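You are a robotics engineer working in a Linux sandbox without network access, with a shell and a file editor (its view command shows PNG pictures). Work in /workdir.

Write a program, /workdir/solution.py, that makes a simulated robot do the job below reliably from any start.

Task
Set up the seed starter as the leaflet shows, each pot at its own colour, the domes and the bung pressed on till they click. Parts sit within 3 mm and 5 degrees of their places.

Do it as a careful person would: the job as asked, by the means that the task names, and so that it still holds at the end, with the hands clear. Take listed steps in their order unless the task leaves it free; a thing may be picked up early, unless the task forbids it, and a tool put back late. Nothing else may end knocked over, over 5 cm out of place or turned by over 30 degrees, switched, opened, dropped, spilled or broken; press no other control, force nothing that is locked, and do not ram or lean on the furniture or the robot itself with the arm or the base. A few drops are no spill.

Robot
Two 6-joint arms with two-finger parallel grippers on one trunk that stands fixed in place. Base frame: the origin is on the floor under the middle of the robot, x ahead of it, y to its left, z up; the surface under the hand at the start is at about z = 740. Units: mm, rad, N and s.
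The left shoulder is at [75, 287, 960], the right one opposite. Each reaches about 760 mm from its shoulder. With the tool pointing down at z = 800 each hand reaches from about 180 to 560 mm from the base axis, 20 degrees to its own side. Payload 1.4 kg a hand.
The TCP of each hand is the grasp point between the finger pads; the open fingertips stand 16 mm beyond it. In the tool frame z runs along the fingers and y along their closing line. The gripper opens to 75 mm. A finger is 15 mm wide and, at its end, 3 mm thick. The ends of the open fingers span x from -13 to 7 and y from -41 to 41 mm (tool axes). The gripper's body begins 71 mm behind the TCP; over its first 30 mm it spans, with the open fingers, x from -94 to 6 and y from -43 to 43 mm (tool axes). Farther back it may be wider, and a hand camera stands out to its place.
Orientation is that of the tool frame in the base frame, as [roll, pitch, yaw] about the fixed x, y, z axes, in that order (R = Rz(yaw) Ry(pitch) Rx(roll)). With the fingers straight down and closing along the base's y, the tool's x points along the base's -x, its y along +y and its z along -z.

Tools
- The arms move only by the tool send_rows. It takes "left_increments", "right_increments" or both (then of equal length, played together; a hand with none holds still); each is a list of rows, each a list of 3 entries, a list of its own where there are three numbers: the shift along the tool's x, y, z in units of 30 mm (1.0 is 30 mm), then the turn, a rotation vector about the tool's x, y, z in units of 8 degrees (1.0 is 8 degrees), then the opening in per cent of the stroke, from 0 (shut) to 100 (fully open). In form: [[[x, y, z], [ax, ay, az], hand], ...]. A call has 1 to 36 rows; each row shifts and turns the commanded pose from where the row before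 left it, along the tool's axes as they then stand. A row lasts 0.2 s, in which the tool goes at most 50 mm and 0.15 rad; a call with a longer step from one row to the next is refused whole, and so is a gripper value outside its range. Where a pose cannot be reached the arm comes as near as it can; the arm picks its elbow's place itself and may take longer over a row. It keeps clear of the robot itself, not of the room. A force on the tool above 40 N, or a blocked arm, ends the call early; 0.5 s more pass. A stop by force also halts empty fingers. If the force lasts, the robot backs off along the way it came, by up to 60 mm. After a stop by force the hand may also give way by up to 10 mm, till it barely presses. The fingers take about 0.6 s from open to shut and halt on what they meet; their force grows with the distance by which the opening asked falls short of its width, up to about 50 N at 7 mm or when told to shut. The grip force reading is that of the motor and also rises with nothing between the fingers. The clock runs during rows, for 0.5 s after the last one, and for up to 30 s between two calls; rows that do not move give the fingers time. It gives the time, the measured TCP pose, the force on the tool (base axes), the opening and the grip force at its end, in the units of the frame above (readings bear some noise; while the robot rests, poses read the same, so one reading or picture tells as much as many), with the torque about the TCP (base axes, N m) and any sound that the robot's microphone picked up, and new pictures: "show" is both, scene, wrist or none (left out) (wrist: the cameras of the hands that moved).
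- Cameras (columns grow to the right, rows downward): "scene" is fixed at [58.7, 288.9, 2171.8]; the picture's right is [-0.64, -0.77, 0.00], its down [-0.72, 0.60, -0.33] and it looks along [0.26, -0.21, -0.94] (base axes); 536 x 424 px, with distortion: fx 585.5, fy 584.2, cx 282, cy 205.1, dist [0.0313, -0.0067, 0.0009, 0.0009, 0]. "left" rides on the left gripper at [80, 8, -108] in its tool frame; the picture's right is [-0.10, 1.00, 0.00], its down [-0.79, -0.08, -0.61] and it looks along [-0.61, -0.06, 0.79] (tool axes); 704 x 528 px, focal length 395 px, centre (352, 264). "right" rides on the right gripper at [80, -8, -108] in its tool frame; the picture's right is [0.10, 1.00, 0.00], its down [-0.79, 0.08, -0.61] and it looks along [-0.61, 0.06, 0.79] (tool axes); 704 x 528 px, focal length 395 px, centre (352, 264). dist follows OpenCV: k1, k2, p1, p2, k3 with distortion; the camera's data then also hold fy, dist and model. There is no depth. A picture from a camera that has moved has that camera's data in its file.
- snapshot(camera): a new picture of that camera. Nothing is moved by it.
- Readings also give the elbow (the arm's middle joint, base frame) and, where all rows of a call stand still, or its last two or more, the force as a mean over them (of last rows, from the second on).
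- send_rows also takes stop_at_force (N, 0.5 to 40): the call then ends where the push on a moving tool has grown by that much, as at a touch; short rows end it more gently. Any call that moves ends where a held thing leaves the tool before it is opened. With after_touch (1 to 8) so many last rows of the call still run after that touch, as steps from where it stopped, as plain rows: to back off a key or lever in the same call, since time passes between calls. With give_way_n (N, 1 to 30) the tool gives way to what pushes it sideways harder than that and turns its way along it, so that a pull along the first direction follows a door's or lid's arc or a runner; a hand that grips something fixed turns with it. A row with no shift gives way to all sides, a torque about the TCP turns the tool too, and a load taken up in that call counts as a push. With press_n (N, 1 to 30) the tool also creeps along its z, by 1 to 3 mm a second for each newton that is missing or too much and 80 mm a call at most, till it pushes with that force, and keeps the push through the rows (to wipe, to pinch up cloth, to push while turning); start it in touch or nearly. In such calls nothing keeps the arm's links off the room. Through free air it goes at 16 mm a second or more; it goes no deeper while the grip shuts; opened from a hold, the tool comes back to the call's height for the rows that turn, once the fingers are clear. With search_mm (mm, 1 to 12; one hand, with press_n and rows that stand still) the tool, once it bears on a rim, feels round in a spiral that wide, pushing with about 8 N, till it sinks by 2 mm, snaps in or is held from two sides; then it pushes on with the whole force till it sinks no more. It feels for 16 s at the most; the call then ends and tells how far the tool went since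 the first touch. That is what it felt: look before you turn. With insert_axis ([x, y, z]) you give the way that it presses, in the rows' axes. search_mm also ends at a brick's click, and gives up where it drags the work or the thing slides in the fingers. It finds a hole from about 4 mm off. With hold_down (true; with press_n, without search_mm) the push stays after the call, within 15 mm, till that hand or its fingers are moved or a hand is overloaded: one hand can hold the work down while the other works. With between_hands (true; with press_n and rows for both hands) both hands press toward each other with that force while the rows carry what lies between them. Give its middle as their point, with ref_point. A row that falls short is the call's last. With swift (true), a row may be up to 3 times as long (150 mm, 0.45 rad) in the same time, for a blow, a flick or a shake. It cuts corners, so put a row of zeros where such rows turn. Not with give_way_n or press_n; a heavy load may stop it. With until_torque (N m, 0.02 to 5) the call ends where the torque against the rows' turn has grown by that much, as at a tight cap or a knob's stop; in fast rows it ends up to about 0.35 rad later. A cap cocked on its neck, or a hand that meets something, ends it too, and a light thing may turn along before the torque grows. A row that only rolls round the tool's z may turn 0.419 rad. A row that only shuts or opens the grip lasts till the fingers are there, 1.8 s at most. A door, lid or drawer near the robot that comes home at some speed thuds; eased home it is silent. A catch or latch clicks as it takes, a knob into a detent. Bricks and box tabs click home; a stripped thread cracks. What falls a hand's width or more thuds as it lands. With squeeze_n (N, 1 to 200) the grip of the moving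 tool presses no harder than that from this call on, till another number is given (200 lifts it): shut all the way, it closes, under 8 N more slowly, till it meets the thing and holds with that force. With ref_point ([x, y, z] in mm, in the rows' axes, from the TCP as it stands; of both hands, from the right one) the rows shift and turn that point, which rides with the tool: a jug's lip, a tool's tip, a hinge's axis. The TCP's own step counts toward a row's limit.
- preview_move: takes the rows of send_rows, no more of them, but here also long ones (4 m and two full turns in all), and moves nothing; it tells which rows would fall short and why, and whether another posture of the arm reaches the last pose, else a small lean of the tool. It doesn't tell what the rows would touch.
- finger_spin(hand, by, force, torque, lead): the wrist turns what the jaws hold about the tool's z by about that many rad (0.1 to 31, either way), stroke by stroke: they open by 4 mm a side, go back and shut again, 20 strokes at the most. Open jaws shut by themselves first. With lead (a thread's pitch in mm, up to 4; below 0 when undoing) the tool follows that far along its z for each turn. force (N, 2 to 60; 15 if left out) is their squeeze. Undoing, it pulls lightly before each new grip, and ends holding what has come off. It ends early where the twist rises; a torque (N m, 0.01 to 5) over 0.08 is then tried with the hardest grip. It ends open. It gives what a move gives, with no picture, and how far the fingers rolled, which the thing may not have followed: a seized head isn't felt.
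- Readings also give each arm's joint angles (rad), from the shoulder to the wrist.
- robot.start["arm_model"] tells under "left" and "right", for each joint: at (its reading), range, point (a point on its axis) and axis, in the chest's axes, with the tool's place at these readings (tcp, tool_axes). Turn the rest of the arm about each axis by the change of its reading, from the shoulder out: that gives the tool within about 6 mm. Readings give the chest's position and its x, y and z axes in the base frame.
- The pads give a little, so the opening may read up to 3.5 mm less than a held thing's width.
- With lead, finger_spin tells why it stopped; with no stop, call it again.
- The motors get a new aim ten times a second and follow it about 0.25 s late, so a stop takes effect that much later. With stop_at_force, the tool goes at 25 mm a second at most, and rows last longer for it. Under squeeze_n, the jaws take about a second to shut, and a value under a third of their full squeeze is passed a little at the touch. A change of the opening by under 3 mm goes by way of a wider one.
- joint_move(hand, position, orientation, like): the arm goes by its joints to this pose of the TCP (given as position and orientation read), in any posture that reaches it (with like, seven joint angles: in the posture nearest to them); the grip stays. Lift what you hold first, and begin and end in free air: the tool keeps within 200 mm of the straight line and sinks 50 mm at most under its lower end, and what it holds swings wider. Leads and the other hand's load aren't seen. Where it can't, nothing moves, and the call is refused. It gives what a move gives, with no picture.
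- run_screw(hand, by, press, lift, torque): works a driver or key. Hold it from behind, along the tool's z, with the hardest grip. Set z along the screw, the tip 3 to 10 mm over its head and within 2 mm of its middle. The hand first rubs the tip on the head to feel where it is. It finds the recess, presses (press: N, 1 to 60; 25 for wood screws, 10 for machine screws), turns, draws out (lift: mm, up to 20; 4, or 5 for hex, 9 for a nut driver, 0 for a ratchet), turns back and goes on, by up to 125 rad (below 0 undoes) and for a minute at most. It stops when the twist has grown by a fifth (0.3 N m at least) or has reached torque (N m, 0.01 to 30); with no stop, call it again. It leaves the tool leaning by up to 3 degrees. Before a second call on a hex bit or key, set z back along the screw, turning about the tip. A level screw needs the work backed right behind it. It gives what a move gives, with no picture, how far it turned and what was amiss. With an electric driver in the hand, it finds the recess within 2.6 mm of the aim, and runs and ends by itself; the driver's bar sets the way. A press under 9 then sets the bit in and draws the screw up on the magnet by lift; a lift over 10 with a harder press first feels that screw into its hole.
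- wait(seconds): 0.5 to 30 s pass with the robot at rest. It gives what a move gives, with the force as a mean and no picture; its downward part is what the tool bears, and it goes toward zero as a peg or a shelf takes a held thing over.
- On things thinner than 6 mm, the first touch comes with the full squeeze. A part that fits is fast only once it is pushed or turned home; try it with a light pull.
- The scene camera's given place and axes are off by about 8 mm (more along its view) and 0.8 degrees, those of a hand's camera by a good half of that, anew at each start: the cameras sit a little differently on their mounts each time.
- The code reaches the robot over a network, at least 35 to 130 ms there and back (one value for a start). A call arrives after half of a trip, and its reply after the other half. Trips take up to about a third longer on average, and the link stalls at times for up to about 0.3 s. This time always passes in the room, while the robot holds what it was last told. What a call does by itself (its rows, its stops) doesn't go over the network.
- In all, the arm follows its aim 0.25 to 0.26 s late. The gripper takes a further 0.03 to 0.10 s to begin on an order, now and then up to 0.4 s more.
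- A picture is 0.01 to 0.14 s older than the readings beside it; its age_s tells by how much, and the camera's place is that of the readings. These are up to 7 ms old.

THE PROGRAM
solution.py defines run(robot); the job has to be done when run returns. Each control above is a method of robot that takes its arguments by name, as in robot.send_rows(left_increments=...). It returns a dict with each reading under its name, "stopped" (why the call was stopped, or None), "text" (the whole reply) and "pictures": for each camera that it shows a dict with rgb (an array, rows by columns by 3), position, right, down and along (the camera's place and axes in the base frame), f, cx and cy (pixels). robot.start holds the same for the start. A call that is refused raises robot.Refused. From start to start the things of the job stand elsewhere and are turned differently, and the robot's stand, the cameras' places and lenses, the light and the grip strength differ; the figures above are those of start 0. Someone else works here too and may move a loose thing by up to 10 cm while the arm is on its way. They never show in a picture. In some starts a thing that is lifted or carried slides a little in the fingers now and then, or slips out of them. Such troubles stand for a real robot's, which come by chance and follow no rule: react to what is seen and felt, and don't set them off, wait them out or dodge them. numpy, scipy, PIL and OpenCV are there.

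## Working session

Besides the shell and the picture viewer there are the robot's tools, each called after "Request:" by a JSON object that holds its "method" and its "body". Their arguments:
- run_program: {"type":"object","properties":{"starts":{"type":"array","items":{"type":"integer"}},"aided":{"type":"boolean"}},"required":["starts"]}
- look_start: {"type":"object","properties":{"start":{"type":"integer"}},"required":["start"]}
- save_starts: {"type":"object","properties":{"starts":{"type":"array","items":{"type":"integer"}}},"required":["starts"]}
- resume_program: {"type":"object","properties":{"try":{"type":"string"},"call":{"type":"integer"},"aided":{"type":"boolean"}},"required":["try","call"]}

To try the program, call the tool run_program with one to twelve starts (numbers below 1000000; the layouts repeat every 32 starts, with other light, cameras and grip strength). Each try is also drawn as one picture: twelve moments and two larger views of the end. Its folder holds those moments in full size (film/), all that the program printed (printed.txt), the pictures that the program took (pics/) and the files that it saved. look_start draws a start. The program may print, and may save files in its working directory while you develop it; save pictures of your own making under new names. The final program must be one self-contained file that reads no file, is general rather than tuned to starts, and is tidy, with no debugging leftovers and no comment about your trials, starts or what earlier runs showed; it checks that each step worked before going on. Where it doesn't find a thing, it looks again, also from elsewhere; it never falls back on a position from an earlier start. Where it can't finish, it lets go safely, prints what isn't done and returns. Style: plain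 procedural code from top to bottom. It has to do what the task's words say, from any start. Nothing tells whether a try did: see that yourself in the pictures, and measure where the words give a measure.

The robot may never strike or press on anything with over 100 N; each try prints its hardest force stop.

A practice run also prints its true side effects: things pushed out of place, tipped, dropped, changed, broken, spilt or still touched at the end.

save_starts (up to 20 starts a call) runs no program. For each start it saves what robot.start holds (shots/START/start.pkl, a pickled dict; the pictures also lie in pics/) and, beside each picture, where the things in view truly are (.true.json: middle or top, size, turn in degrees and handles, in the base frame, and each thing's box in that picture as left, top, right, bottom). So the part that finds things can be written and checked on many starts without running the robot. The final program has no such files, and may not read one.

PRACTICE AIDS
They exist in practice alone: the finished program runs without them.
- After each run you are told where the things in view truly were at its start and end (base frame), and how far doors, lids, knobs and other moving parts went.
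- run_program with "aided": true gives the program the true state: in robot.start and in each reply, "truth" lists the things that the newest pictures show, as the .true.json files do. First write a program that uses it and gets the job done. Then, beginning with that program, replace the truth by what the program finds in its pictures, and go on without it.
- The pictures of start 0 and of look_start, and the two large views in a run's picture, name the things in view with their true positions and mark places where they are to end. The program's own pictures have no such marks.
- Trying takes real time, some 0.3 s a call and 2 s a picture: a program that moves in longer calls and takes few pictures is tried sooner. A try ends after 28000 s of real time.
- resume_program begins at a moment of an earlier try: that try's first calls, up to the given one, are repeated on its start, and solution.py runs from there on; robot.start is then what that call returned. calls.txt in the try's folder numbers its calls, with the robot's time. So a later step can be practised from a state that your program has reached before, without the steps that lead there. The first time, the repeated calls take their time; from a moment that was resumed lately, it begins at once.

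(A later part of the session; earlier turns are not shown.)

```bash
cd /workdir && cat dev/trace.py dev/hooks.py; grep -n "Trying again\|Not done" runs/020_start*/printed.txt
```

```text
def state(world, hand):
    r = world["reply"]; n = hand["name"]
    return f"F {r[n+'_force']} open {r[n+'_opening']} gf {r[n+'_grip_force']} elb {hand['angles'][2]:.2f}"
def _tw(t): return f"{t[:3]} {np.degrees(t[3:])}"
_ease, _move, _press, _choose, _set_grip, _fit_part, _look_at_held, _seated, _run, _survey, _insert = ease, move, press, choose_grip, set_grip, fit_part, look_at_held, seated, run, survey, insert
_send_angles = send_angles
def send_angles(world, hand, path, **k):
    DEV["path"] = path; return _send_angles(world, hand, path, **k)
def ease(world, hand, thing, target, weights, free=True):
    q = hand["angles"].copy(); b = twist_between(target, thing["pose"]); DEV["path"] = None; w = friction(hand); l0 = lags(hand); _ease(world, hand, thing, target, weights, free)
    if DEV["path"] is None: return
    if free: DEV.setdefault("eases", []).append(dict(hand=hand["name"], thing=thing["name"], q0=q, q1=hand["angles"].copy(), path=np.array(DEV["path"]), sag=np.zeros(6), w=w, l0=l0, J=hand["model"][1], before=b, after=twist_between(target, thing["pose"])))
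    print(f" {DEV['calls']} ease{'' if free else '!'} {thing['name']} {b[:3]} -> {_tw(twist_between(target, thing['pose']))} {''.join('+' if d > .0015 else '-' if d < -.0015 else '.' for d in hand['angles'] - q)} F {world['reply'][hand['name']+'_force']}")
def move(world, hand, targets, *a, **k):
    r = _move(world, hand, targets, *a, **k)
    print(f" {DEV['calls']} move {hand['name']} {targets[-1][:3,3].round()} err {_tw(twist_between(targets[-1], hand['pose']))} elb {hand['angles'][2]:.2f}"); return r
def press(world, hand, point, a, b):
    r = _press(world, hand, point, a, b); print(f" {DEV['calls']} press {b} z {hand['pose'][2,3]:.1f}", state(world, hand)); return r
def choose_grip(world, hand, part, seat):
    t = time.time(); r = _choose(world, hand, part, seat); print(f" grip {part['name']} lean {r[0]} yaw {r[1]:.2f} {time.time()-t:.1f}s"); return r
def set_grip(world, hand, opening, **k):
    r = _set_grip(world, hand, opening, **k); print(f" {DEV['calls']} set_grip {opening}", state(world, hand)); return r
def look_at_held(world, hand, part, cameras):
    before = part["local"].copy(); _look_at_held(world, hand, part, cameras); d = inv(before) @ part["local"]
    print(f"  held {part['name']} change {carry(d, GRIPS[part['kind']][1]) - GRIPS[part['kind']][1]} {np.degrees(turn_of(d[:3,:3]))} open {hand['opening']}")
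def seated(part, holder, spot):
    r = _seated(part, holder, spot); print("  seated", r, part["name"], rel(part, holder["pose"] @ pose(spot))); compare(DEV["world"], [part, holder]); return r
def survey(world):
    DEV["world"] = world; _survey(world); compare(world); print("  lost:", [n for n, p in world["nodes"].items() if p["lost"]])
def insert(world, hand, part, holder, spot):
    save_world(world, "held%d" % DEV["calls"]); _insert(world, hand, part, holder, spot)
def fit_part(world, kind, holder, spot):
    DEV["world"] = world; print("=====", kind, "on", holder["name"]); save_world(world, "at%d" % DEV["calls"]); _fit_part(world, kind, holder, spot)
def run(robot):
    try: _run(Spy(robot))
    finally: dump_log(); print("real time %.0f" % (time.time() - DEV["t0"]))


# ================================================================ DEV HOOKS
import pickle, os, time
np.set_printoptions(precision=1, suppress=True, linewidth=200)
DEV = {"calls": 0, "log": [], "t0": time.time(), "n": 0}
def draw_view(view, things, others, sc=1., reach=3):
    im = cv2.resize(np.clip(view['rgb'], 0, 255).astype(np.uint8)[..., ::-1], None, fx=sc, fy=sc, interpolation=cv2.INTER_CUBIC).copy()
    for t in things:
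        e = outline(view, t, others if t["kind"] else []); d, s = find_edges(view, e, reach)
        for p, dd, ss in zip(e['pixels'], d, s):
            c = (0, 0, 255) if ss < .12 else (0, 255, 0) if abs(dd) < 1 else (0, 255, 255)
            cv2.circle(im, tuple(((p + .5) * sc * 16 - 8).astype(int).tolist()), 14, c, -1, cv2.LINE_AA, 4)
    return im
class Spy:
    def __init__(s, robot): s.r = robot; s.start = robot.start; s.Refused = robot.Refused
    def __getattr__(s, name):
        f = getattr(s.r, name)
        def call(*a, **k):
            r = f(*a, **k); DEV["calls"] += 1
            DEV["log"].append((name, k, {q: v for q, v in r.items() if q not in ("pictures", "left", "right", "scene")}))
            if r.get("truth"): DEV["truth"] = r["truth"]
            extra = [l for l in r.get("text", "").split("\n") if l and not l.startswith(("left_", "right_", "right joints", "left joints", "time_s", "chest", "Picture", "picture"))]
            if DEV.get("text") or r.get("stopped") or any(w in r.get("text", "").lower() for w in ("sound", "reach", "heard", "commanded")): print("   call", DEV["calls"], name, r.get("stopped"), extra)
            return r
        return call
def save_world(world, tag):
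    robot = world.pop("robot"); reply = world.pop("reply")
    pickle.dump((world, DEV["calls"]), open(f"w_{tag}.pkl", "wb")); world["robot"] = robot; world["reply"] = reply
    print("== checkpoint", tag, "call", DEV["calls"], "time", reply.get("time_s"), "real %.0f" % (time.time() - DEV["t0"]))
def load_world(robot, path):
    world, DEV["calls"] = pickle.load(open(path, "rb")); world["robot"] = robot; take_reply(world, robot.start)
    DEV["world"] = world
    for p in [n for n in world["nodes"].values() if n["kind"]]: p["shape"] = SHAPES[p["kind"]]
    return world
def dump_log(): pickle.dump(DEV["log"], open("log.pkl", "wb")); pickle.dump(DEV.get("eases"), open("eases.pkl", "wb"))
_fit = fit
def fit(world, view, groups, *a, **k):
    nodes = [n for g in groups for n in g]
    before = {n["name"]: inv(view["node"]["pose"]) @ n["pose"] for n in nodes}
    t = time.time()
    result = _fit(world, view, groups, *a, **k)
    DEV["n"] += 1
    view["camera"] = view["node"]["pose"]
    others = [world["nodes"][h] for h in HANDS] + [p for p in parts_of(world) if not p.get("lost")]
    scene = view["node"]["name"].startswith("scene")
    im = draw_view(view, nodes, others, 2. if scene else 1.5)
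    name = f"v{DEV['calls']:03d}_{view['node']['name'][:5].strip()}"
    while os.path.exists(name + ".jpg"): name += "x"
    cv2.imwrite(name + ".jpg", im if scene else im[::-1, ::-1], [cv2.IMWRITE_JPEG_QUALITY, 88])
    print(f"  fit {name} {time.time()-t:.1f}s", " ".join(f"{n['name']}:{n['support']:.2f}/{n['seen']:.0f}/{norm((inv(view['camera']) @ n['pose'] - before[n['name']])[:3, 3]):.1f}" for n in nodes if n["seen"] > 2 and (n["support"] < .6 or n["kind"] in ("trough", None) or n["parent"] is not None or DEV.get("all"))))
    return result
TRUE_NAME = {'seed starter trough': 'trough', 'water level float': 'float', 'seed starter deck': 'deck', 'purple starter pot': 'purple', 'orange starter pot': 'orange', 'blue starter pot': 'blue', 'compost block': 'block', 'seedling dome': 'dome', 'filler bung': 'bung'}
def compare(world, parts=None):
    T = DEV.get("truth") or []
    if isinstance(T, dict): T = T.get("things", T)
    out = []
    for p in parts or parts_of(world):
        c = carry(p["pose"], [0, 0, SIZES[p["kind"]][2] / 2])
        m = [t for t in T if TRUE_NAME.get(t["name"]) == p["kind"]]
        if m:
            t = min(m, key=lambda t: norm(np.array(t["centre"]) - c))
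            out.append(f"{p['name']} {c - t['centre']} tilt {lean_of(p['pose']):.1f}/{t['tilt']}" + (f" yaw {np.degrees(yaw_of(p['pose'])) - 90 - t['yaw']:.1f}" if p["kind"] in ("deck", "trough") else ""))
    print("  vs truth:", "; ".join(out))
def rel(a, b):
    m = inv(b["pose"] if isinstance(b, dict) else b) @ (a["pose"] if isinstance(a, dict) else a)
    return f"{m[:3,3].round(1)} rot {np.degrees(turn_of(m[:3,:3])).round(1)}"
runs/020_start0/printed.txt:353:Trying again: the dome is not where it was.
runs/020_start0/printed.txt:367:Trying again: the dome is not where it was.
runs/020_start0/printed.txt:382:Trying again: the dome is not where it was.
runs/020_start0/printed.txt:396:Trying again: the dome is not where it was.
runs/020_start0/printed.txt:410:Trying again: the dome is not where it was.
runs/020_start0/printed.txt:423:Trying again: the dome is not where it was.
runs/020_start0/printed.txt:424:Not done: the dome could not be put in.
runs/020_start1/printed.txt:24:Trying again: the float is out of reach.
runs/020_start1/printed.txt:25:Trying again: the float is out of reach.
runs/020_start1/printed.txt:26:Trying again: the float is out of reach.
runs/020_start1/printed.txt:27:Trying again: the float is out of reach.
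runs/020_start1/printed.txt:28:Trying again: the float is out of reach.
runs/020_start1/printed.txt:29:Trying again: the float is out of reach.
runs/020_start1/printed.txt:30:Not done: the float could not be put in.
runs/020_start2/printed.txt:294:Trying again: the block does not sit right.
runs/020_start2/printed.txt:299:Trying again: the block is not where it was.
runs/020_start2/printed.txt:326:Trying again: the block is not to be found.
runs/020_start2/printed.txt:348:Trying again: the block is not to be found.
runs/020_start2/printed.txt:374:Trying again: the block is not to be found.
runs/020_start2/printed.txt:398:Trying again: the block is not to be found.
runs/020_start2/printed.txt:399:Not done: the block could not be put in.
runs/020_start3/printed.txt:260:Trying again: the block does not sit right.
runs/020_start3/printed.txt:291:Trying again: the block does not sit right.
runs/020_start3/printed.txt:296:Trying again: the block is not where it was.
runs/020_start3/printed.txt:332:Trying again: the block does not sit right.
runs/020_start3/printed.txt:337:Trying again: the block is not where it was.
```

View /workdir/runs/020_start0/v318_right.jpg

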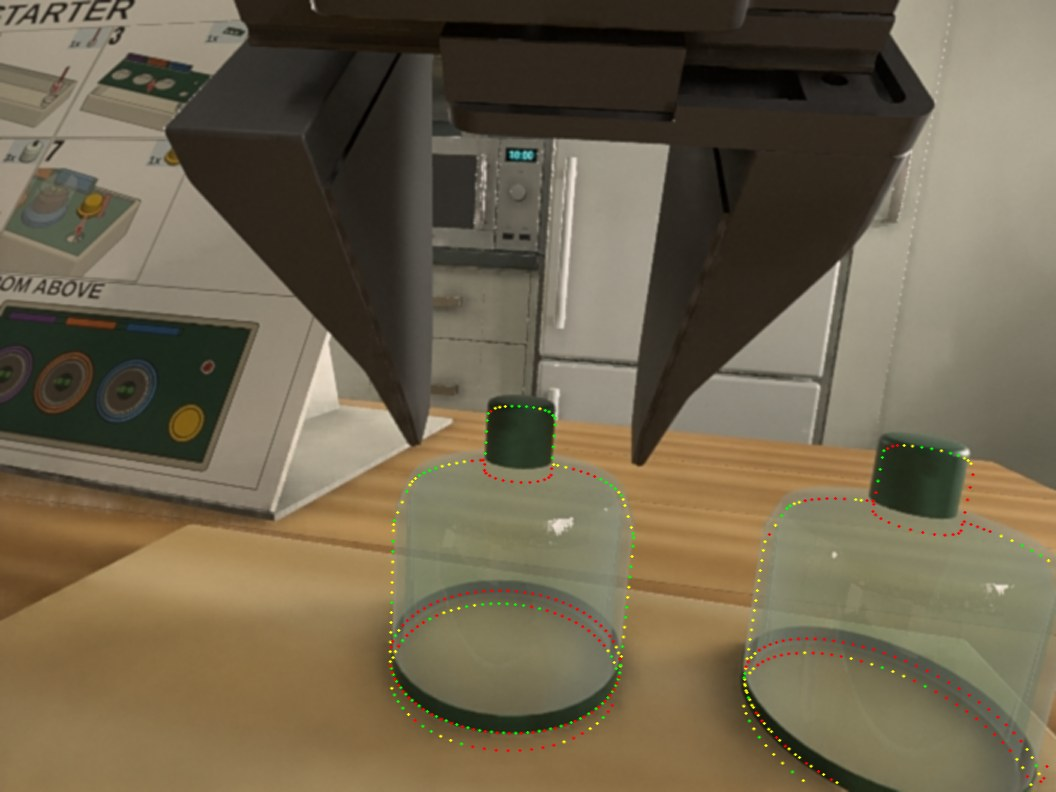

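View /workdir/start0/pics/000_scene.png

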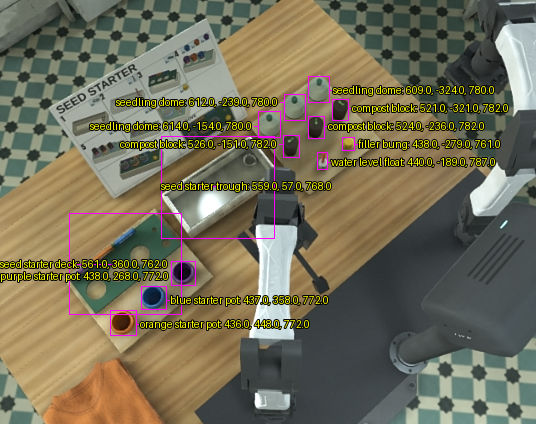

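```bash
cd /workdir && sed -n 295,368p runs/020_start0/printed.txt | cut -c1-330
```

```text
===== dome on purple
== checkpoint at241 call 241 time 458.6 real 379
 grip dome 2 lean 52 yaw 0.25 0.2s
 242 move right [ 611. -159.  877.] err [ 1.5 -1.6  5.8] [ 0.6 -0.6 -0.2] elb 1.64
 243 move left [468. 230. 989.] err [-0.1 -1.1  2.1] [-0.2 -0.3 -0.3] elb 1.22
  fit v244_right 1.0s trough:1.00/53/3.3 deck:0.75/34/3.2 float:0.93/14/3.1
 245 move right [ 611. -159.  845.] err [1.3 1.  1.1] [ 0.1 -0.4 -0. ] elb 1.68
  fit v246_right 0.5s trough:1.00/71/2.1 deck:0.60/34/2.2 float:1.00/16/2.0
 247 ease right [ 1.8 -0.9 32.3] -> [1.7 1.7 2.7] [0.2 0.6 0.7] .+.--- F [-2.6, -1.1, 0.9]
 248 ease right [1.7 1.7 2.7] -> [ 0.8 -0.2  1.9] [-0.3  0.9  0.2] ...++. F [-2.0, -0.6, -0.8]
 249 ease right [ 0.8 -0.2  1.9] -> [0.7 0.3 1.8] [ 0.  1. -0.] .....+ F [1.6, 0.6, -0.6]
  fit v250_right 0.5s trough:0.92/83/0.5 deck:0.49/33/0.5 float:1.00/23/0.5
 252 set_grip 0 F [-1.1, -0.5, 1.2] open 14.0 gf 50.0 elb 1.68
 253 move right [ 612. -159.  846.] err [-1.9  0.1 -1.8] [-0.1  0.4  0.1] elb 1.66
  fit v254_right 0.5s trough:1.00/75/1.0 deck:0.59/37/0.9 float:1.00/25/0.9 dome 2:0.57/243/0.1
  fit v254_rightx 0.3s dome 2:0.56/243/0.1
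  held dome 2 change [ 0.2  0.1 -0. ] [0. 0. 0.] open 14.0
== checkpoint held254 call 254 time 480.7 real 396
 255 move right [558. 142. 918.] err [-1.8  1.2  0.2] [-0.1 -0.1  0.1] elb 0.65
  fit v256_right 0.6s trough:0.39/5/2.0 deck:0.22/23/1.8 block 3:0.60/25/2.0 dome 2:0.82/242/0.7
  fit v257_left 0.9s trough:0.92/156/0.3 deck:0.30/121/0.3 purple:0.84/51/0.4 orange:0.61/39/0.3 blue:0.79/30/0.3 block 1:0.74/17/0.5 block 2:0.50/20/0.4 block 3:0.35/23/0.4 float:0.92/16/0.3 dome 2:0.62/161/1.1
  held dome 2 change [-0.2 -0.3 -0.1] [-0.4 -0.   0. ] open 14.0
 258 ease dome 2 [-1.3 -1.4 19.3] -> [2.  0.6 3.3] [-0.6 -0.2 -0.2] -++-.+ F [-0.8, -0.8, 0.0]
 259 ease! dome 2 [ 2.   0.6 16.3] -> [-1.9 -2.2 -2.6] [-1.7  1.3 -0.4] .+-+++ F [-4.4, -3.7, 0.4]
 260 ease dome 2 [-1.9 -2.2 -3.1] -> [2.5 1.6 5.5] [-0.9  0.4 -0.6] .+-+++ F [-9.5, -8.5, -1.0]
 261 ease dome 2 [2.5 1.6 5.5] -> [-0.6 -0.9  3.6] [-1.3  1.2 -0.8] ...+.+ F [1.1, 1.5, 1.1]
  fit v262_right 0.7s trough:0.77/26/0.8 deck:0.44/43/0.8 purple:0.75/60/1.0 block 2:0.75/12/0.9 block 3:0.53/38/1.0 dome 2:0.71/226/0.2
  fit v263_left 0.8s trough:0.90/135/0.5 deck:0.27/92/0.5 purple:0.43/51/0.5 orange:0.57/39/0.5 blue:0.85/28/0.5 block 1:0.80/2/0.5 block 2:0.64/20/0.5 block 3:0.10/23/0.5 dome 2:0.58/162/0.8
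  held dome 2 change [ 0.1 -0.1 -0.1] [0.1 0.1 0. ] open 14.0
 264 ease dome 2 [-1.3 -0.5  2.7] -> [1.1 0.5 5.3] [-1.3  0.7 -0.5] ..--.- F [-4.1, -2.4, -0.7]
 265 ease dome 2 [1.1 0.5 5.3] -> [-0.9 -0.3 -2.2] [-1.5  1.4 -0.7] .++-.+ F [-0.2, 0.0, 1.0]
 266 ease! dome 2 [-0.8 -0.3 10.8] -> [-0.6 -0.3 -2.5] [-2.1  1.7 -0.5] .+--.- F [-4.0, -2.7, 0.5]
 267 ease! dome 2 [-0.5 -0.2  5.9] -> [0.5 1.2 2.2] [-2.   1.6 -0.5] .+--.. F [0.8, 1.5, 3.2]
 268 press 4 z 865.5 F [2.1, 1.6, 5.7] open 14.0 gf 49.5 elb 0.60
 269 press 8 z 863.5 F [2.2, 1.6, 9.0] open 14.0 gf 49.9 elb 0.59
   call 270 send_rows stopped in row 6 (right hand): the arm was blocked; the commanded pose is now the measured one ['heard: snap', 'stops so far: 1', 'stopped in row 6 (right hand): the arm was blocked; the commanded pose is now the measured one']
 271 press 12 z 867.4 F [0.0, 0.5, -0.2] open 14.0 gf 50.4 elb 0.58
 272 press 0 z 867.2 F [0.6, -0.4, 0.9] open 14.0 gf 50.1 elb 0.56
 274 set_grip 40 F [-0.8, -1.1, -0.5] open 40.0 gf 0.1 elb 0.56
 275 ease right [  0.   0. -20.] -> [-1.7 -0.1 -0.2] [ 0.5 -0.5  0.1] .--+-. F [7.7, 6.7, -0.7]
 276 move right [559. 146. 912.] err [-0.9 -1.6  3.9] [ 0.5 -0.6 -0.1] elb 0.48
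  fit v277_right 0.6s trough:0.00/6/2.5 deck:0.84/24/2.6 block 3:0.19/26/2.6 dome 2:0.70/77/2.0
  fit v278_left 1.2s trough:0.90/144/0.7 deck:0.35/73/1.1 purple:0.61/51/1.2 orange:0.59/39/1.0 blue:0.88/30/1.1 block 1:0.74/17/1.3 block 2:0.82/20/1.0 block 3:0.61/24/1.2 dome 2:0.64/147/1.7 float:0.89/8/0.7
  seated True dome 2 [-0.9 -0.2  1.5] rot [-0.8  2.2 58.8]
  vs truth: dome 2 [ 3.3 -2.9  1.5] tilt 2.7/0; purple [ 2.9 -3.9 -0.6] tilt 0.5/0
===== dome on orange
== checkpoint at278 call 278 time 522.1 real 444
 grip dome 1 lean 43 yaw 0.10 0.2s
 279 move right [ 610. -243.  878.] err [ 0.1 -2.5 -6.3] [0.3 0.5 0.2] elb 1.51
 280 move left [464. 165. 989.] err [ 1.2 -2.1  3.5] [-0.1 -0.8  0.1] elb 1.21
  fit v281_right 0.4s trough:1.00/5/2.9
 282 move right [ 610. -243.  846.] err [-0.4  0.2 -2. ] [0.1 0.1 0.1] elb 1.57
  fit v283_right 0.3s 
 284 ease right [-0.5 -1.  29.1] -> [ 2.4 -0.   0.5] [0.  0.8 1.1] -+.--- F [-0.1, -0.1, 1.8]
 285 ease right [ 2.4 -0.   0.5] -> [ 0.2 -0.9 -0.6] [-0.   1.4  0.9] ...+++ F [0.1, -0.3, 0.0]
  fit v286_right 0.3s dome 1:0.23/256/2.7 dome 3:0.38/182/2.9
  fit v286_rightx 0.1s dome 1:0.37/257/0.5
  fit v286_rightxx 0.1s dome 1:0.37/257/0.5
Trying again: the dome is not where it was.
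 288 move right [ 491. -255.  973.] err [-1.9 -0.3 -2.6] [-0.4  0.3  0.2] elb 1.15
  fit v289_right 0.8s trough:0.98/108/0.6 deck:0.43/93/0.6 orange:0.43/2/0.6 blue:0.76/35/0.5 block 1:0.81/16/0.5 float:0.97/24/0.4
  fit v289_rightx 0.1s 
 grip dome 1 lean 43 yaw 0.10 0.2s
 290 move right [ 610. -243.  877.] err [ 0.5  0.  -0.4] [-0.1  0.2 -0. ] elb 1.51
  fit v291_right 0.4s trough:1.00/10/2.7
 292 move right [ 610. -243.  846.] err [ 0.3 -1.7 -1.4] [-0.   0.1 -0.2] elb 1.57
  fit v293_right 0.4s 
 294 ease right [ 0.1 -0.9 29.4] -> [ 0.8 -0.5 -1.6] [ 0.3  1.4 -0.7] .+.-++ F [-1.5, -0.7, 0.9]
 295 ease right [ 0.8 -0.5 -1.6] -> [ 0.6  0.9 -1.2] [0.1 1.3 0.4] ....-- F [0.1, 0.4, -0.1]
  fit v296_right 0.3s dome 1:0.37/259/2.9 dome 3:0.21/182/2.9
  fit v296_rightx 0.1s dome 1:0.36/259/0.6
  fit v296_rightxx 0.1s dome 1:0.36/259/0.6
Trying again: the dome is not where it was.
 298 move right [ 491. -255.  973.] err [-3.6  2.8 -4. ] [-0.2  0.2 -0.1] elb 1.18
```

```bash
cd /workdir && sed -n 225,305p runs/020_start2/printed.txt | cut -c1-330
```

```text
  vs truth: blue [-1.3  2.1  0.7] tilt 0.3/0; deck [ 0.3  0.8 -0.1] tilt 0.0/0 yaw 0.2
===== block on purple
== checkpoint at186 call 186 time 358.8 real 306
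 grip block 3 lean 49 yaw 0.32 0.3s
 187 move left [270. 450. 970.] err [-0.7 -0.1 -3.3] [-0.3  0.1  0. ] elb 1.79
 188 move right [ 528. -146.  881.] err [-1.5  0.4  2.3] [ 0.1 -0.1  0. ] elb 2.00
 189 move left [449. 246. 990.] err [-0.7 -0.5  1.8] [-0.4 -0.2  0.2] elb 1.32
  fit v190_right 0.7s trough:0.96/91/3.1 deck:0.50/96/3.2 orange:0.72/33/3.4 blue:0.84/91/3.2 float:0.72/35/2.3
 191 move right [ 528. -146.  849.] err [ 0.6  1.  -0.7] [-0.  0.  0.] elb 2.04
  fit v192_right 0.7s trough:1.00/103/1.6 deck:0.67/93/1.6 orange:0.86/31/1.6 blue:0.83/86/1.4 float:0.72/35/1.2
 193 ease right [ 0.5  1.1 39.7] -> [-0.4 -0.3  0.6] [-1.4  2.   0.8] .++--- F [-2.7, -0.8, 1.4]
  fit v194_right 0.9s trough:0.76/96/0.9 deck:0.81/90/0.9 orange:0.62/13/0.9 blue:0.75/51/0.9 float:0.94/17/0.9
 195 ease right [-0.5  0.3  1.1] -> [-0.4 -0.   1.2] [-0.9  2.2 -0.6] ...+++ F [-1.0, -0.8, 0.2]
 197 set_grip 0 F [-0.6, 0.2, -0.3] open 39.9 gf 5.9 elb 2.04
 198 move right [ 528. -147.  841.] err [-1.  -0.3 -3.1] [-0.2  0.5 -0. ] elb 2.00
  fit v199_right 1.0s trough:0.95/118/1.1 deck:0.77/99/1.0 orange:0.87/28/1.1 blue:0.87/86/1.1 float:0.78/35/1.1 block 3:0.95/80/0.7
  held block 3 change [-0.1 -0.6  0.1] [ 0.  -0.5  0. ] open 39.9
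== checkpoint held199 call 199 time 391.1 real 330
 200 move right [539. 159. 913.] err [-0.6 -1.  -4.8] [ 0.3 -0.5  0.1] elb 0.48
  fit v201_right 0.5s trough:0.63/38/4.1 deck:0.57/34/3.7 purple:0.97/87/4.2 block 3:0.96/80/0.4
  fit v202_left 1.0s trough:0.99/137/3.4 deck:0.36/96/3.2 purple:0.96/71/3.2 orange:0.83/48/3.2 blue:0.91/53/3.3 block 3:0.98/41/3.4
  held block 3 change [ 0.1  0.1 -0.1] [-0.1  0.  -0. ] open 39.9
 203 ease block 3 [-1.2 -3.3 25.1] -> [ 0.9 -0.1 -0.4] [-0.3  0.4 -0.5] .+--.+ F [-3.8, -5.2, 0.0]
 204 ease! block 3 [ 0.9 -0.  12.6] -> [-2.  -0.2 -4.5] [-0.9  1.6 -0.8] .+.-.+ F [5.6, 5.0, 0.3]
 205 ease! block 3 [-2.  -0.1 22. ] -> [-2.7 -2.9 -4.8] [-2.1  2.1 -0.3] .++-.- F [-6.2, -6.2, -0.5]
 206 ease! block 3 [-2.7 -2.8  8.2] -> [1.6 1.  1.2] [-1.4  1.5 -0.4] .++-.+ F [-2.6, -2.1, 3.2]
 208 set_grip 58 F [4.3, 4.5, 0.6] open 57.9 gf 0.0 elb 0.51
 209 ease right [  0.   0. -20.] -> [-2.3 -2.6 -0.2] [-0.  -0.   0.1] .-++.- F [7.5, 7.5, -1.0]
 210 move right [539. 158. 870.] err [-1.  -2.8  3.9] [ 0.6 -0.5 -0.1] elb 0.51
  fit v211_right 0.7s trough:0.60/54/2.6 deck:0.79/64/3.0 purple:0.52/75/2.6 orange:0.57/72/2.6 block 3:0.06/30/2.6
  fit v212_left 0.7s trough:0.99/120/1.2 deck:0.26/50/1.1 purple:0.87/52/0.9 orange:1.00/14/1.1 bung:0.48/4/0.9 block 3:0.86/15/2.6
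  seated True block 3 [ 2.2  0.2 -2.1] rot [ -0.5   2.7 103.6]
  vs truth: block 3 [ 1.8 -1.1 -3.1] tilt 2.5/0; purple [ 0.1  0.6 -0.4] tilt 0.2/0
===== block on orange
== checkpoint at212 call 212 time 415.8 real 354
 grip block 2 lean 40 yaw 0.15 0.2s
 213 move right [ 528. -230.  882.] err [ 1.7 -1.6 -1.1] [1.1 0.6 0.2] elb 1.87
 214 move left [448. 181. 990.] err [-1.6 -0.2 -0.2] [-0.2 -0.1  0. ] elb 1.31
  fit v215_right 0.8s trough:0.99/83/5.2 deck:0.69/34/4.8 float:0.94/36/4.8
 216 move right [ 528. -230.  850.] err [ 1.4  1.5 -0.9] [0.3 0.2 0.2] elb 1.94
  fit v217_right 0.7s trough:0.92/84/3.0 deck:0.68/31/3.0 float:0.79/36/2.6
 218 ease right [ 1.7  0.1 40.1] -> [-0.4  0.2 -2.6] [0.1 2.9 0.2] .++--. F [-1.0, -0.8, 0.4]
 219 ease right [-0.4  0.2 -2.6] -> [ 1.2 -0.  -1. ] [0.1 2.6 0.3] .---.- F [0.0, -0.2, -1.6]
  fit v220_right 0.7s trough:0.82/84/0.5 deck:0.76/25/0.5 float:0.74/35/0.6
 221 ease right [ 0.7  0.2 -1.3] -> [ 1.7  0.5 -0.8] [0.1 2.4 0.3] ..--.. F [-0.4, -0.2, -0.2]
 222 ease right [ 1.7  0.5 -0.8] -> [ 1.6  0.2 -0.8] [-0.   2.4  0.5] .....- F [0.6, -0.4, -0.1]
 223 ease right [ 1.6  0.2 -0.8] -> [ 1.6  0.3 -0.8] [-0.   2.4  0.5] ...... F [-0.1, -0.7, 0.0]
 224 ease right [ 1.6  0.3 -0.8] -> [ 0.5  0.2 -1.5] [-0.1  2.8  0.5] ...+.. F [-1.7, -0.3, 0.2]
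 226 set_grip 0 F [0.4, -0.4, 0.9] open 39.9 gf 6.8 elb 1.94
 227 move right [ 529. -230.  839.] err [-0.2 -0.4 -3.2] [-0.1  0.   0.2] elb 1.91
  fit v228_right 0.6s trough:0.96/85/0.8 deck:0.72/29/0.8 float:0.71/36/0.8 block 2:0.95/80/0.9
  held block 2 change [-0.4 -0.1 -0.8] [-0.  -0.7  0. ] open 39.9
== checkpoint held228 call 228 time 445.9 real 375
 229 move right [538.  95. 912.] err [-1.9 -2.5 -6.8] [-0.1 -0.1  0.1] elb 0.53
  fit v230_right 0.8s trough:0.89/68/2.7 deck:0.49/62/2.4 purple:0.75/57/3.2 orange:0.86/96/2.6 blue:1.00/17/2.5 block 3:0.80/32/6.0 block 2:0.82/79/0.1
  fit v231_left 1.8s trough:0.95/99/0.8 deck:0.53/105/0.9 purple:0.93/59/0.8 orange:0.91/75/0.9 blue:0.99/45/1.0 block 3:0.89/33/1.0 float:0.83/15/0.8 block 2:0.96/40/1.3
  held block 2 change [-0.1 -0.1  0. ] [ 0.1  0.1 -0. ] open 39.9
 232 ease block 2 [-1.4 -4.8 24.8] -> [2.2 1.6 3.3] [ 0.1  0.6 -1.3] .++-++ F [2.6, 1.0, 0.7]
 233 ease block 2 [2.2 1.6 3.3] -> [ 0.7 -0.3  4.8] [-0.1  0.9 -1.3] ..-+.. F [6.4, 5.7, 0.8]
 234 ease! block 2 [ 0.8 -0.2 17.8] -> [-0.3  0.3 -1.5] [-0.6  1.6 -1.4] +++-++ F [2.7, 2.0, 1.0]
 235 ease! block 2 [-0.1  0.4 22. ] -> [-1.8 -1.  -3.3] [-1.6  2.6 -1. ] .++--- F [-3.5, -3.1, 0.4]
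 236 ease! block 2 [-1.7 -1.  12.8] -> [-1.6 -0.9  1.8] [-1.8  2.8 -1. ] .++-.. F [-4.2, -4.0, 0.3]
 238 set_grip 58 F [0.9, 1.4, -0.4] open 57.9 gf 0.0 elb 0.62
 239 ease right [  0.   0. -20.] -> [-1.8 -1.6 -3.2] [ 0.2 -0.3  0.1] .-++.- F [0.5, 1.1, -2.0]
 240 move right [535.  93. 865.] err [0.1 0.1 6.8] [ 0.4 -0.8  0. ] elb 0.52
  fit v241_right 0.6s trough:0.93/94/2.3 deck:0.50/100/2.4 purple:0.77/57/2.7 orange:0.58/109/2.2 blue:0.99/88/2.3 block 2:0.03/29/2.1 block 3:0.92/25/2.6
  fit v242_left 0.6s trough:0.96/84/0.5 deck:0.36/88/0.5 purple:0.90/59/0.5 orange:0.68/60/0.5 blue:1.00/22/0.5 block 1:0.30/2/0.2 block 2:0.12/13/0.5 block 3:0.89/32/0.6
  seated False block 2 [-3.  -4.8 -7.3] rot [-1.6  3.4 62.5]
  vs truth: block 2 [-5.5 -0.9 -7.5] tilt 3.9/0; orange [-1.6  1.1  0.4] tilt 0.4/0
Trying again: the block does not sit right.
 grip block 2 lean 40 yaw 0.69 0.2s
 244 move left [270. 450. 970.] err [ 1.  -2.8 -1.8] [-0.3 -0.  -0. ] elb 1.78
 245 move right [532.  91. 895.] err [ 2.4  4.2 10.7] [ 0.8 -1.6  0.3] elb 0.90
  fit v246_right 0.5s trough:0.97/59/2.1 deck:0.62/76/2.1 purple:0.86/65/1.8 orange:0.47/101/2.0 block 2:0.16/32/2.0 block 3:0.84/32/1.9
Trying again: the block is not where it was.
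 248 move right [426.   3. 974.] err [-0.5  2.2  5.7] [ 0.8 -1.   0.3] elb 0.99
  fit v249_right 0.7s trough:0.96/178/1.4 deck:0.45/148/1.3 purple:0.94/37/1.8 orange:0.64/62/1.5 blue:0.96/83/1.1 block 2:0.28/18/2.5 block 3:0.71/18/1.8 float:1.00/25/1.0
 250 move right [477. -36. 974.] err [-1.9 -1.6 -0.7] [-0.1  0.   0.2] elb 0.72
  fit v251_right 0.7s trough:0.97/149/1.7 deck:0.45/147/1.9 purple:0.89/33/1.8 orange:0.74/55/1.8 blue:0.98/89/1.8 block 2:0.35/18/1.7 block 3:0.84/18/1.8 float:1.00/25/1.8
  fit v251_rightx 0.0s block 2:0.00/10/0.0
 252 move right [397.  60. 974.] err [-1.8 -0.9 -1.4] [-0.3  0.2  0.2] elb 0.69
```

```bash
cd /workdir && python3 dev/sheet.py 2 900 runs/020_start2/v241_right.jpg runs/020_start2/v242_left.jpg runs/020_start2/v246_right.jpg runs/020_start2/v249_right.jpg; cat dev/sheet.py dev/crop.py
```

```text
import sys, cv2, numpy as np
# sheet.py cols width files...
cols,w=int(sys.argv[1]),int(sys.argv[2]); ims=[]
for f in sys.argv[3:]:
    im=cv2.imread(f)
    if f.endswith(('left.png','right.png')): im=im[::-1,::-1].copy()
    im=cv2.resize(im,(w,w*3//4),interpolation=cv2.INTER_AREA if w<im.shape[1] else cv2.INTER_CUBIC)
    cv2.putText(im,f.split('/')[-1][:-4],(4,16),0,0.55,(0,255,255),1); ims.append(im)
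while len(ims)%cols: ims.append(ims[0]*0)
cv2.imwrite('/workdir/dev/m.png',np.vstack([np.hstack(ims[i:i+cols]) for i in range(0,len(ims),cols)]))
import sys, cv2, numpy as np
# crop.py out cols cell file:x0,y0,size ...   (coords in 180-rotated picture)
out,cols,cell=sys.argv[1],int(sys.argv[2]),int(sys.argv[3])
ims=[]
for s in sys.argv[4:]:
    f,c=s.split(':'); x,y,w=map(int,c.split(','))
    im=cv2.imread(f)
    if 'scene' not in f: im=im[::-1,::-1]
    im=cv2.copyMakeBorder(im,0,400,0,400,0)[y:y+w,x:x+w]
    im=cv2.resize(im,(cell,cell),interpolation=cv2.INTER_CUBIC)
    cv2.putText(im,f.split('/')[-1][:-4],(4,14),0,0.5,(0,255,255),1)
    ims.append(im)
while len(ims)%cols: ims.append(ims[0]*0)
cv2.imwrite(out,np.vstack([np.hstack(ims[i:i+cols]) for i in range(0,len(ims),cols)]))
```

View /workdir/dev/m.png

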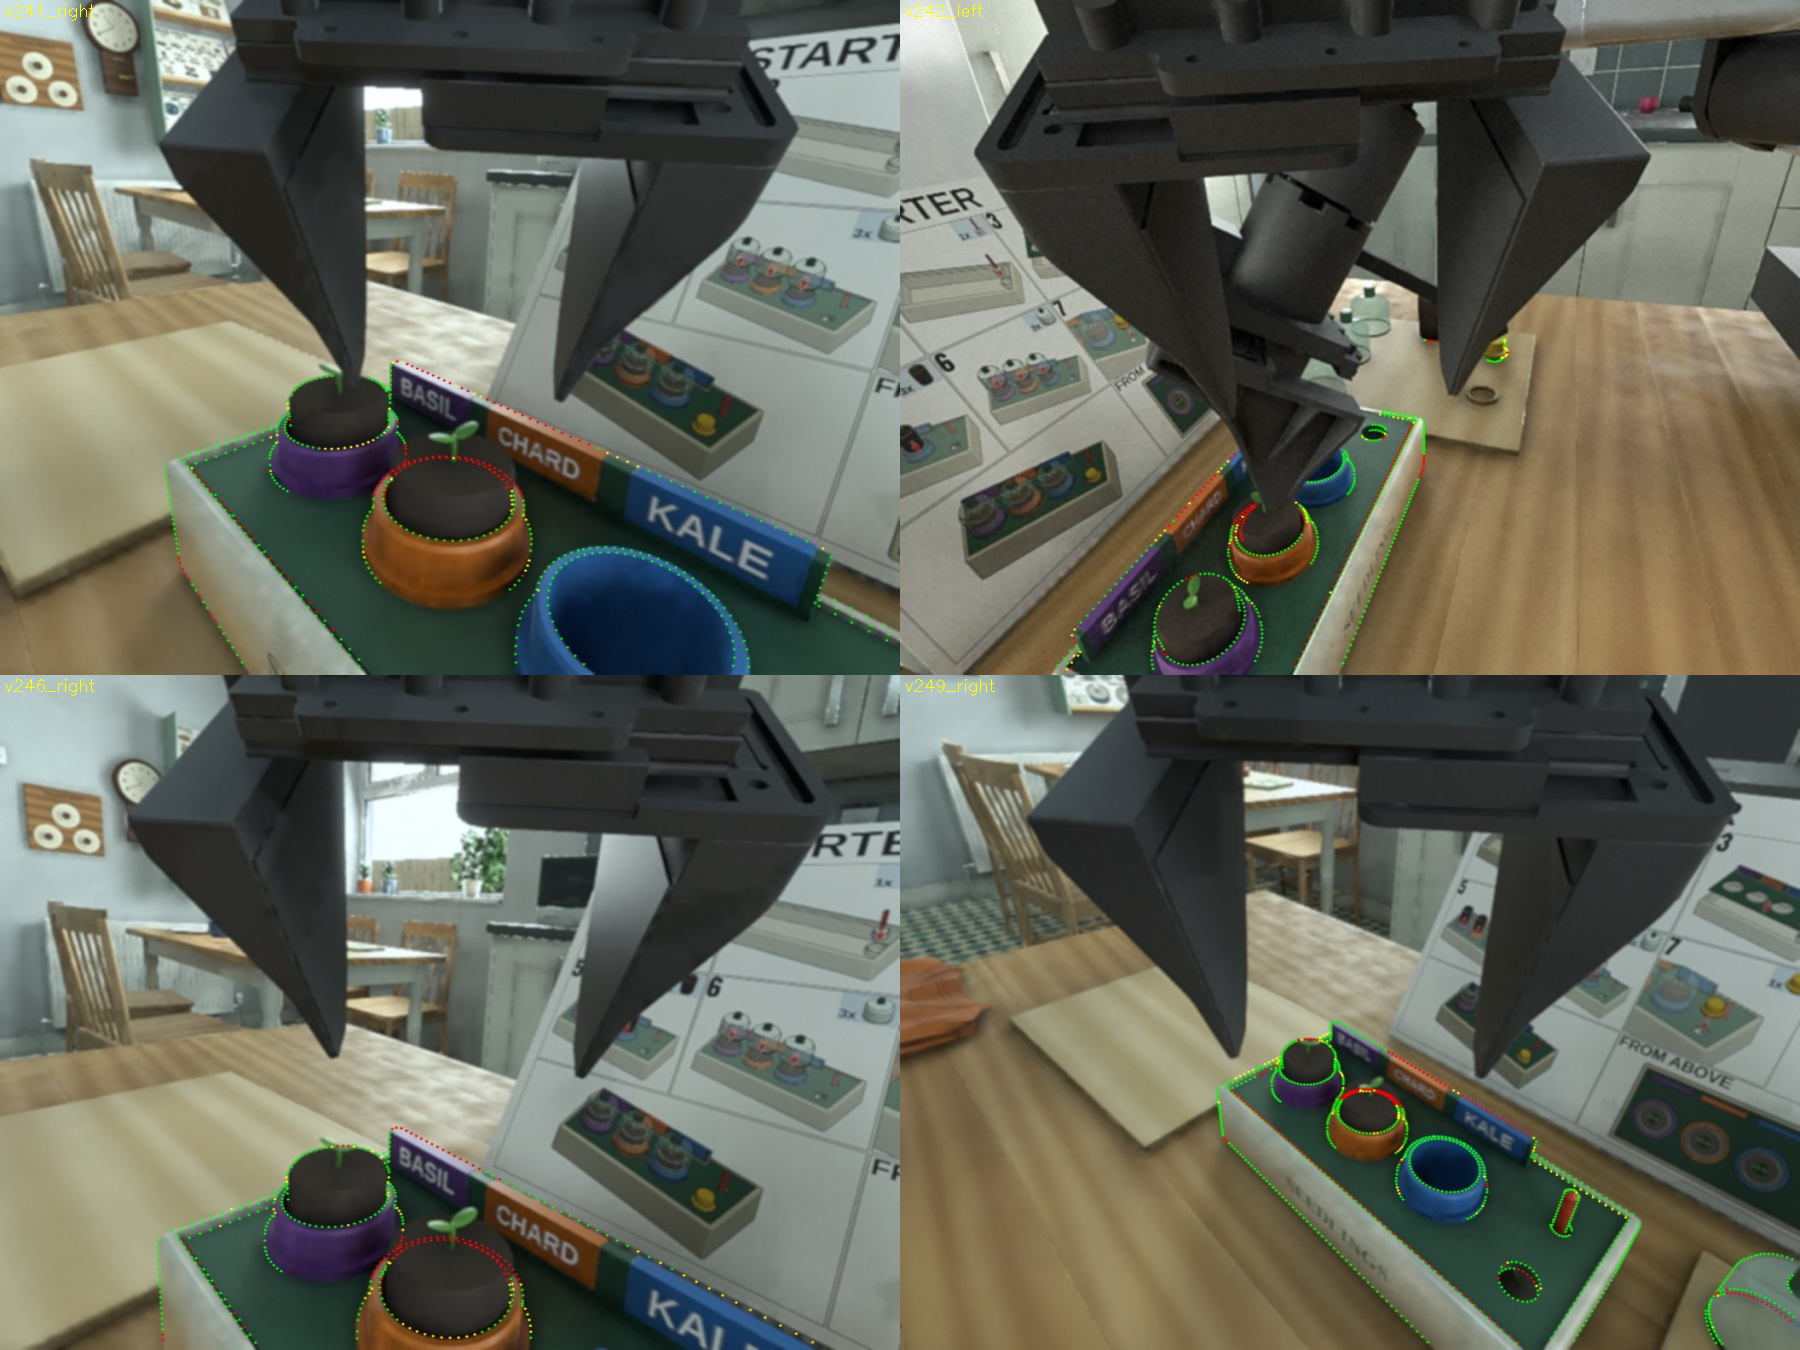

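```bash
cd /workdir && cat > dev/lg.py <<'E'
import pickle,sys,numpy as np
log=pickle.load(open(sys.argv[1]+'/log.pkl','rb')); h=sys.argv[2]
for i in range(int(sys.argv[3]),int(sys.argv[4])+1):
    n,k,r=log[i-1]
    rows=k.get(h+'_increments'); 
    print(i,n,len(rows) if rows else None, np.round(np.sum([x[0] for x in rows],0)*30,1) if rows else '', rows[-1][2] if rows else '', r[h+'_position'], r[h+'_force'], r[h+'_opening'], r[h+'_grip_force'], np.round(np.array(r[h+'_joint angles'])[[0,1,3,4,5,6]],3), r.get('stopped'), r.get('heard'), r['time_s'])
E
python3 dev/lg.py runs/020_start2 right 232 241; python3 dev/lg.py runs/020_start2 right 203 211; python3 dev/lg.py runs/020_start0 right 264 277
```

```text
232 send_rows 9 [17.8 -2.9 27. ] 0.0 [541.0, 106.8, 897.2] [2.6, 1.0, 0.7] 39.9 6.5 [0.698 1.133 0.531 0.778 1.569 0.059] None None 457.8
233 send_rows 4 [-2.9  0.1 -9.6] 0.0 [539.8, 105.0, 898.5] [6.4, 5.7, 0.8] 39.9 6.2 [0.696 1.133 0.522 0.794 1.569 0.058] None None 459.2
234 send_rows 6 [13.9 -1.  21.9] 0.0 [539.6, 105.9, 879.0] [2.7, 2.0, 1.0] 39.9 5.9 [0.698 1.154 0.55  0.761 1.571 0.063] None None 461.0
235 send_rows 8 [14.4 -1.1 19.1] 0.0 [539.2, 105.5, 853.4] [-3.5, -3.1, 0.4] 39.9 6.8 [0.698 1.19  0.571 0.73  1.569 0.056] None None 463.2
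236 send_rows 5 [ 9.6 -0.5 13. ] 0.0 [539.6, 105.7, 842.2] [-4.2, -4.0, 0.3] 39.9 6.6 [0.698 1.203 0.586 0.707 1.569 0.056] None None 464.8
237 send_rows 1 [ -5.4   0.7 -10.1] 0.0 [541.0, 105.6, 844.0] [8.1, 5.1, 1.1] 39.9 6.7 [0.696 1.206 0.574 0.71  1.567 0.056] None None 465.6
238 send_rows 2 [0. 0. 0.] 77.33333333333333 [537.1, 104.0, 834.8] [0.9, 1.4, -0.4] 57.9 0.0 [0.698 1.199 0.616 0.693 1.569 0.054] None None 466.8
239 send_rows 7 [-10.6   0.8 -20. ] 77.33333333333333 [535.2, 102.1, 851.7] [0.5, 1.1, -2.0] 57.9 0.1 [0.698 1.162 0.627 0.714 1.569 0.052] None None 468.8
240 send_rows 4 [-15.1   0.7 -22.6] 77.33333333333333 [535.3, 102.2, 883.7] [7.7, 5.1, -0.8] 57.9 0.0 [0.698 1.154 0.522 0.812 1.573 0.051] None None 470.3
241 send_rows 1 [0. 0. 0.] 77.33333333333333 [534.9, 101.8, 882.7] [6.4, 5.0, 0.9] 57.9 0.1 [0.698 1.157 0.518 0.817 1.571 0.051] None None 471.1
203 send_rows 9 [22.9 -3.1 24.4] 0.0 [538.5, 170.4, 897.0] [-3.8, -5.2, 0.0] 39.9 5.7 [0.778 1.21  0.471 0.599 1.593 0.061] None None 402.8
204 send_rows 5 [12.6 -1.   9.8] 0.0 [537.1, 170.8, 879.3] [5.6, 5.0, 0.3] 39.9 5.9 [0.78  1.237 0.469 0.593 1.592 0.07 ] None None 404.5
205 send_rows 8 [19.7 -1.  18.8] 0.0 [536.9, 169.4, 852.3] [-6.2, -6.2, -0.5] 39.9 5.6 [0.778 1.262 0.517 0.545 1.592 0.056] None None 406.7
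206 send_rows 4 [ 7.5 -0.3  8. ] 0.0 [540.2, 172.0, 845.5] [-2.6, -2.1, 3.2] 39.9 5.6 [0.778 1.276 0.525 0.506 1.592 0.058] None None 408.1
207 send_rows 1 [-9.6 -0.  -7.1] 0.0 [541.0, 170.9, 850.5] [-5.6, -5.6, -1.3] 39.9 5.3 [0.777 1.278 0.501 0.531 1.592 0.058] None None 408.8
208 send_rows 2 [ 0.  0. -0.] 77.33333333333333 [539.7, 170.6, 841.1] [4.3, 4.5, 0.6] 57.9 0.0 [0.777 1.286 0.515 0.517 1.592 0.058] None None 410.0
209 send_rows 7 [-18.6   0.  -19. ] 77.33333333333333 [537.4, 167.8, 860.9] [7.5, 7.5, -1.0] 57.9 0.0 [0.777 1.246 0.518 0.555 1.592 0.056] None None 412.0
210 send_rows 4 [-17.6   0.3 -21.2] 77.33333333333333 [536.1, 164.7, 889.8] [7.2, 7.9, -0.2] 57.9 0.1 [0.775 1.197 0.508 0.6   1.59  0.056] None None 413.6
211 send_rows 1 [ 0. -0.  0.] 77.33333333333333 [534.7, 165.0, 888.4] [4.0, 5.5, 0.0] 57.9 0.0 [0.777 1.194 0.515 0.6   1.592 0.056] None None 414.3
264 send_rows 4 [-5.5 -1.   0.6] 0.0 [556.4, 152.2, 897.2] [-4.1, -2.4, -0.7] 14.0 49.7 [0.744 1.145 0.614 0.492 1.592 0.01 ] None None 500.7
265 send_rows 4 [17.   0.5  8.9] 0.0 [555.2, 151.7, 889.5] [-0.2, 0.0, 1.0] 14.0 49.9 [0.744 1.152 0.621 0.489 1.592 0.016] None None 502.1
266 send_rows 4 [ 5.1 -0.3  8.4] 0.0 [555.9, 152.3, 876.1] [-4.0, -2.7, 0.5] 14.0 50.3 [0.745 1.178 0.616 0.478 1.593 0.012] None None 503.5
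267 send_rows 4 [6.4 0.6 5.9] 0.0 [556.7, 153.7, 872.4] [0.8, 1.5, 3.2] 14.0 50.2 [0.745 1.19  0.607 0.473 1.593 0.012] None None 504.9
268 send_rows 6 [31.4  0.1  3. ] 0.0 [555.0, 153.4, 871.3] [2.1, 1.6, 5.7] 14.0 49.5 [0.747 1.197 0.595 0.489 1.593 0.012] None None 506.7
269 send_rows 6 [41.3  0.9 11.9] 0.0 [554.4, 153.3, 869.3] [2.2, 1.6, 9.0] 14.0 49.9 [0.747 1.201 0.592 0.494 1.593 0.012] None None 508.5
270 send_rows 6 [39.8  0.3 13.7] 0.0 [555.8, 154.6, 872.8] [-0.4, -0.2, -0.6] 14.0 50.0 [0.745 1.204 0.578 0.496 1.59  0.014] stopped in row 6 (right hand): the arm was blocked; the commanded pose is now the measured one snap 510.8
271 joint_move None   [555.9, 154.2, 873.2] [0.0, 0.5, -0.2] 14.0 50.4 [0.745 1.203 0.578 0.497 1.59  0.014] None None 511.6
272 send_rows 12 [  2.   -0.5 -10.1] 0.0 [556.7, 153.4, 872.9] [0.6, -0.4, 0.9] 14.0 50.1 [0.744 1.21  0.562 0.508 1.59  0.014] None None 514.5
273 send_rows 1 [ 0.2 -1.1  0.2] 0.0 [556.7, 153.4, 872.9] [0.2, 0.7, 1.5] 14.0 50.3 [0.744 1.21  0.562 0.508 1.59  0.014] None None 515.3
274 send_rows 2 [ 0. -0.  0.] 53.333333333333336 [557.1, 153.0, 872.8] [-0.8, -1.1, -0.5] 40.0 0.1 [0.744 1.21  0.562 0.508 1.59  0.014] None None 516.5
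275 send_rows 7 [-22.9  -0.5 -20.2] 53.333333333333336 [555.2, 153.1, 892.6] [7.7, 6.7, -0.7] 40.0 0.3 [0.744 1.178 0.555 0.536 1.588 0.014] None None 518.5
276 send_rows 4 [-18.7   1.  -19.1] 53.333333333333336 [554.2, 151.3, 921.5] [5.0, 5.2, 0.6] 40.0 0.0 [0.744 1.162 0.48  0.613 1.59  0.014] None None 519.9
277 send_rows 1 [0. 0. 0.] 53.333333333333336 [554.1, 151.3, 921.0] [2.6, 3.0, 0.2] 40.0 0.0 [0.744 1.162 0.48  0.613 1.588 0.014] None None 520.7
```

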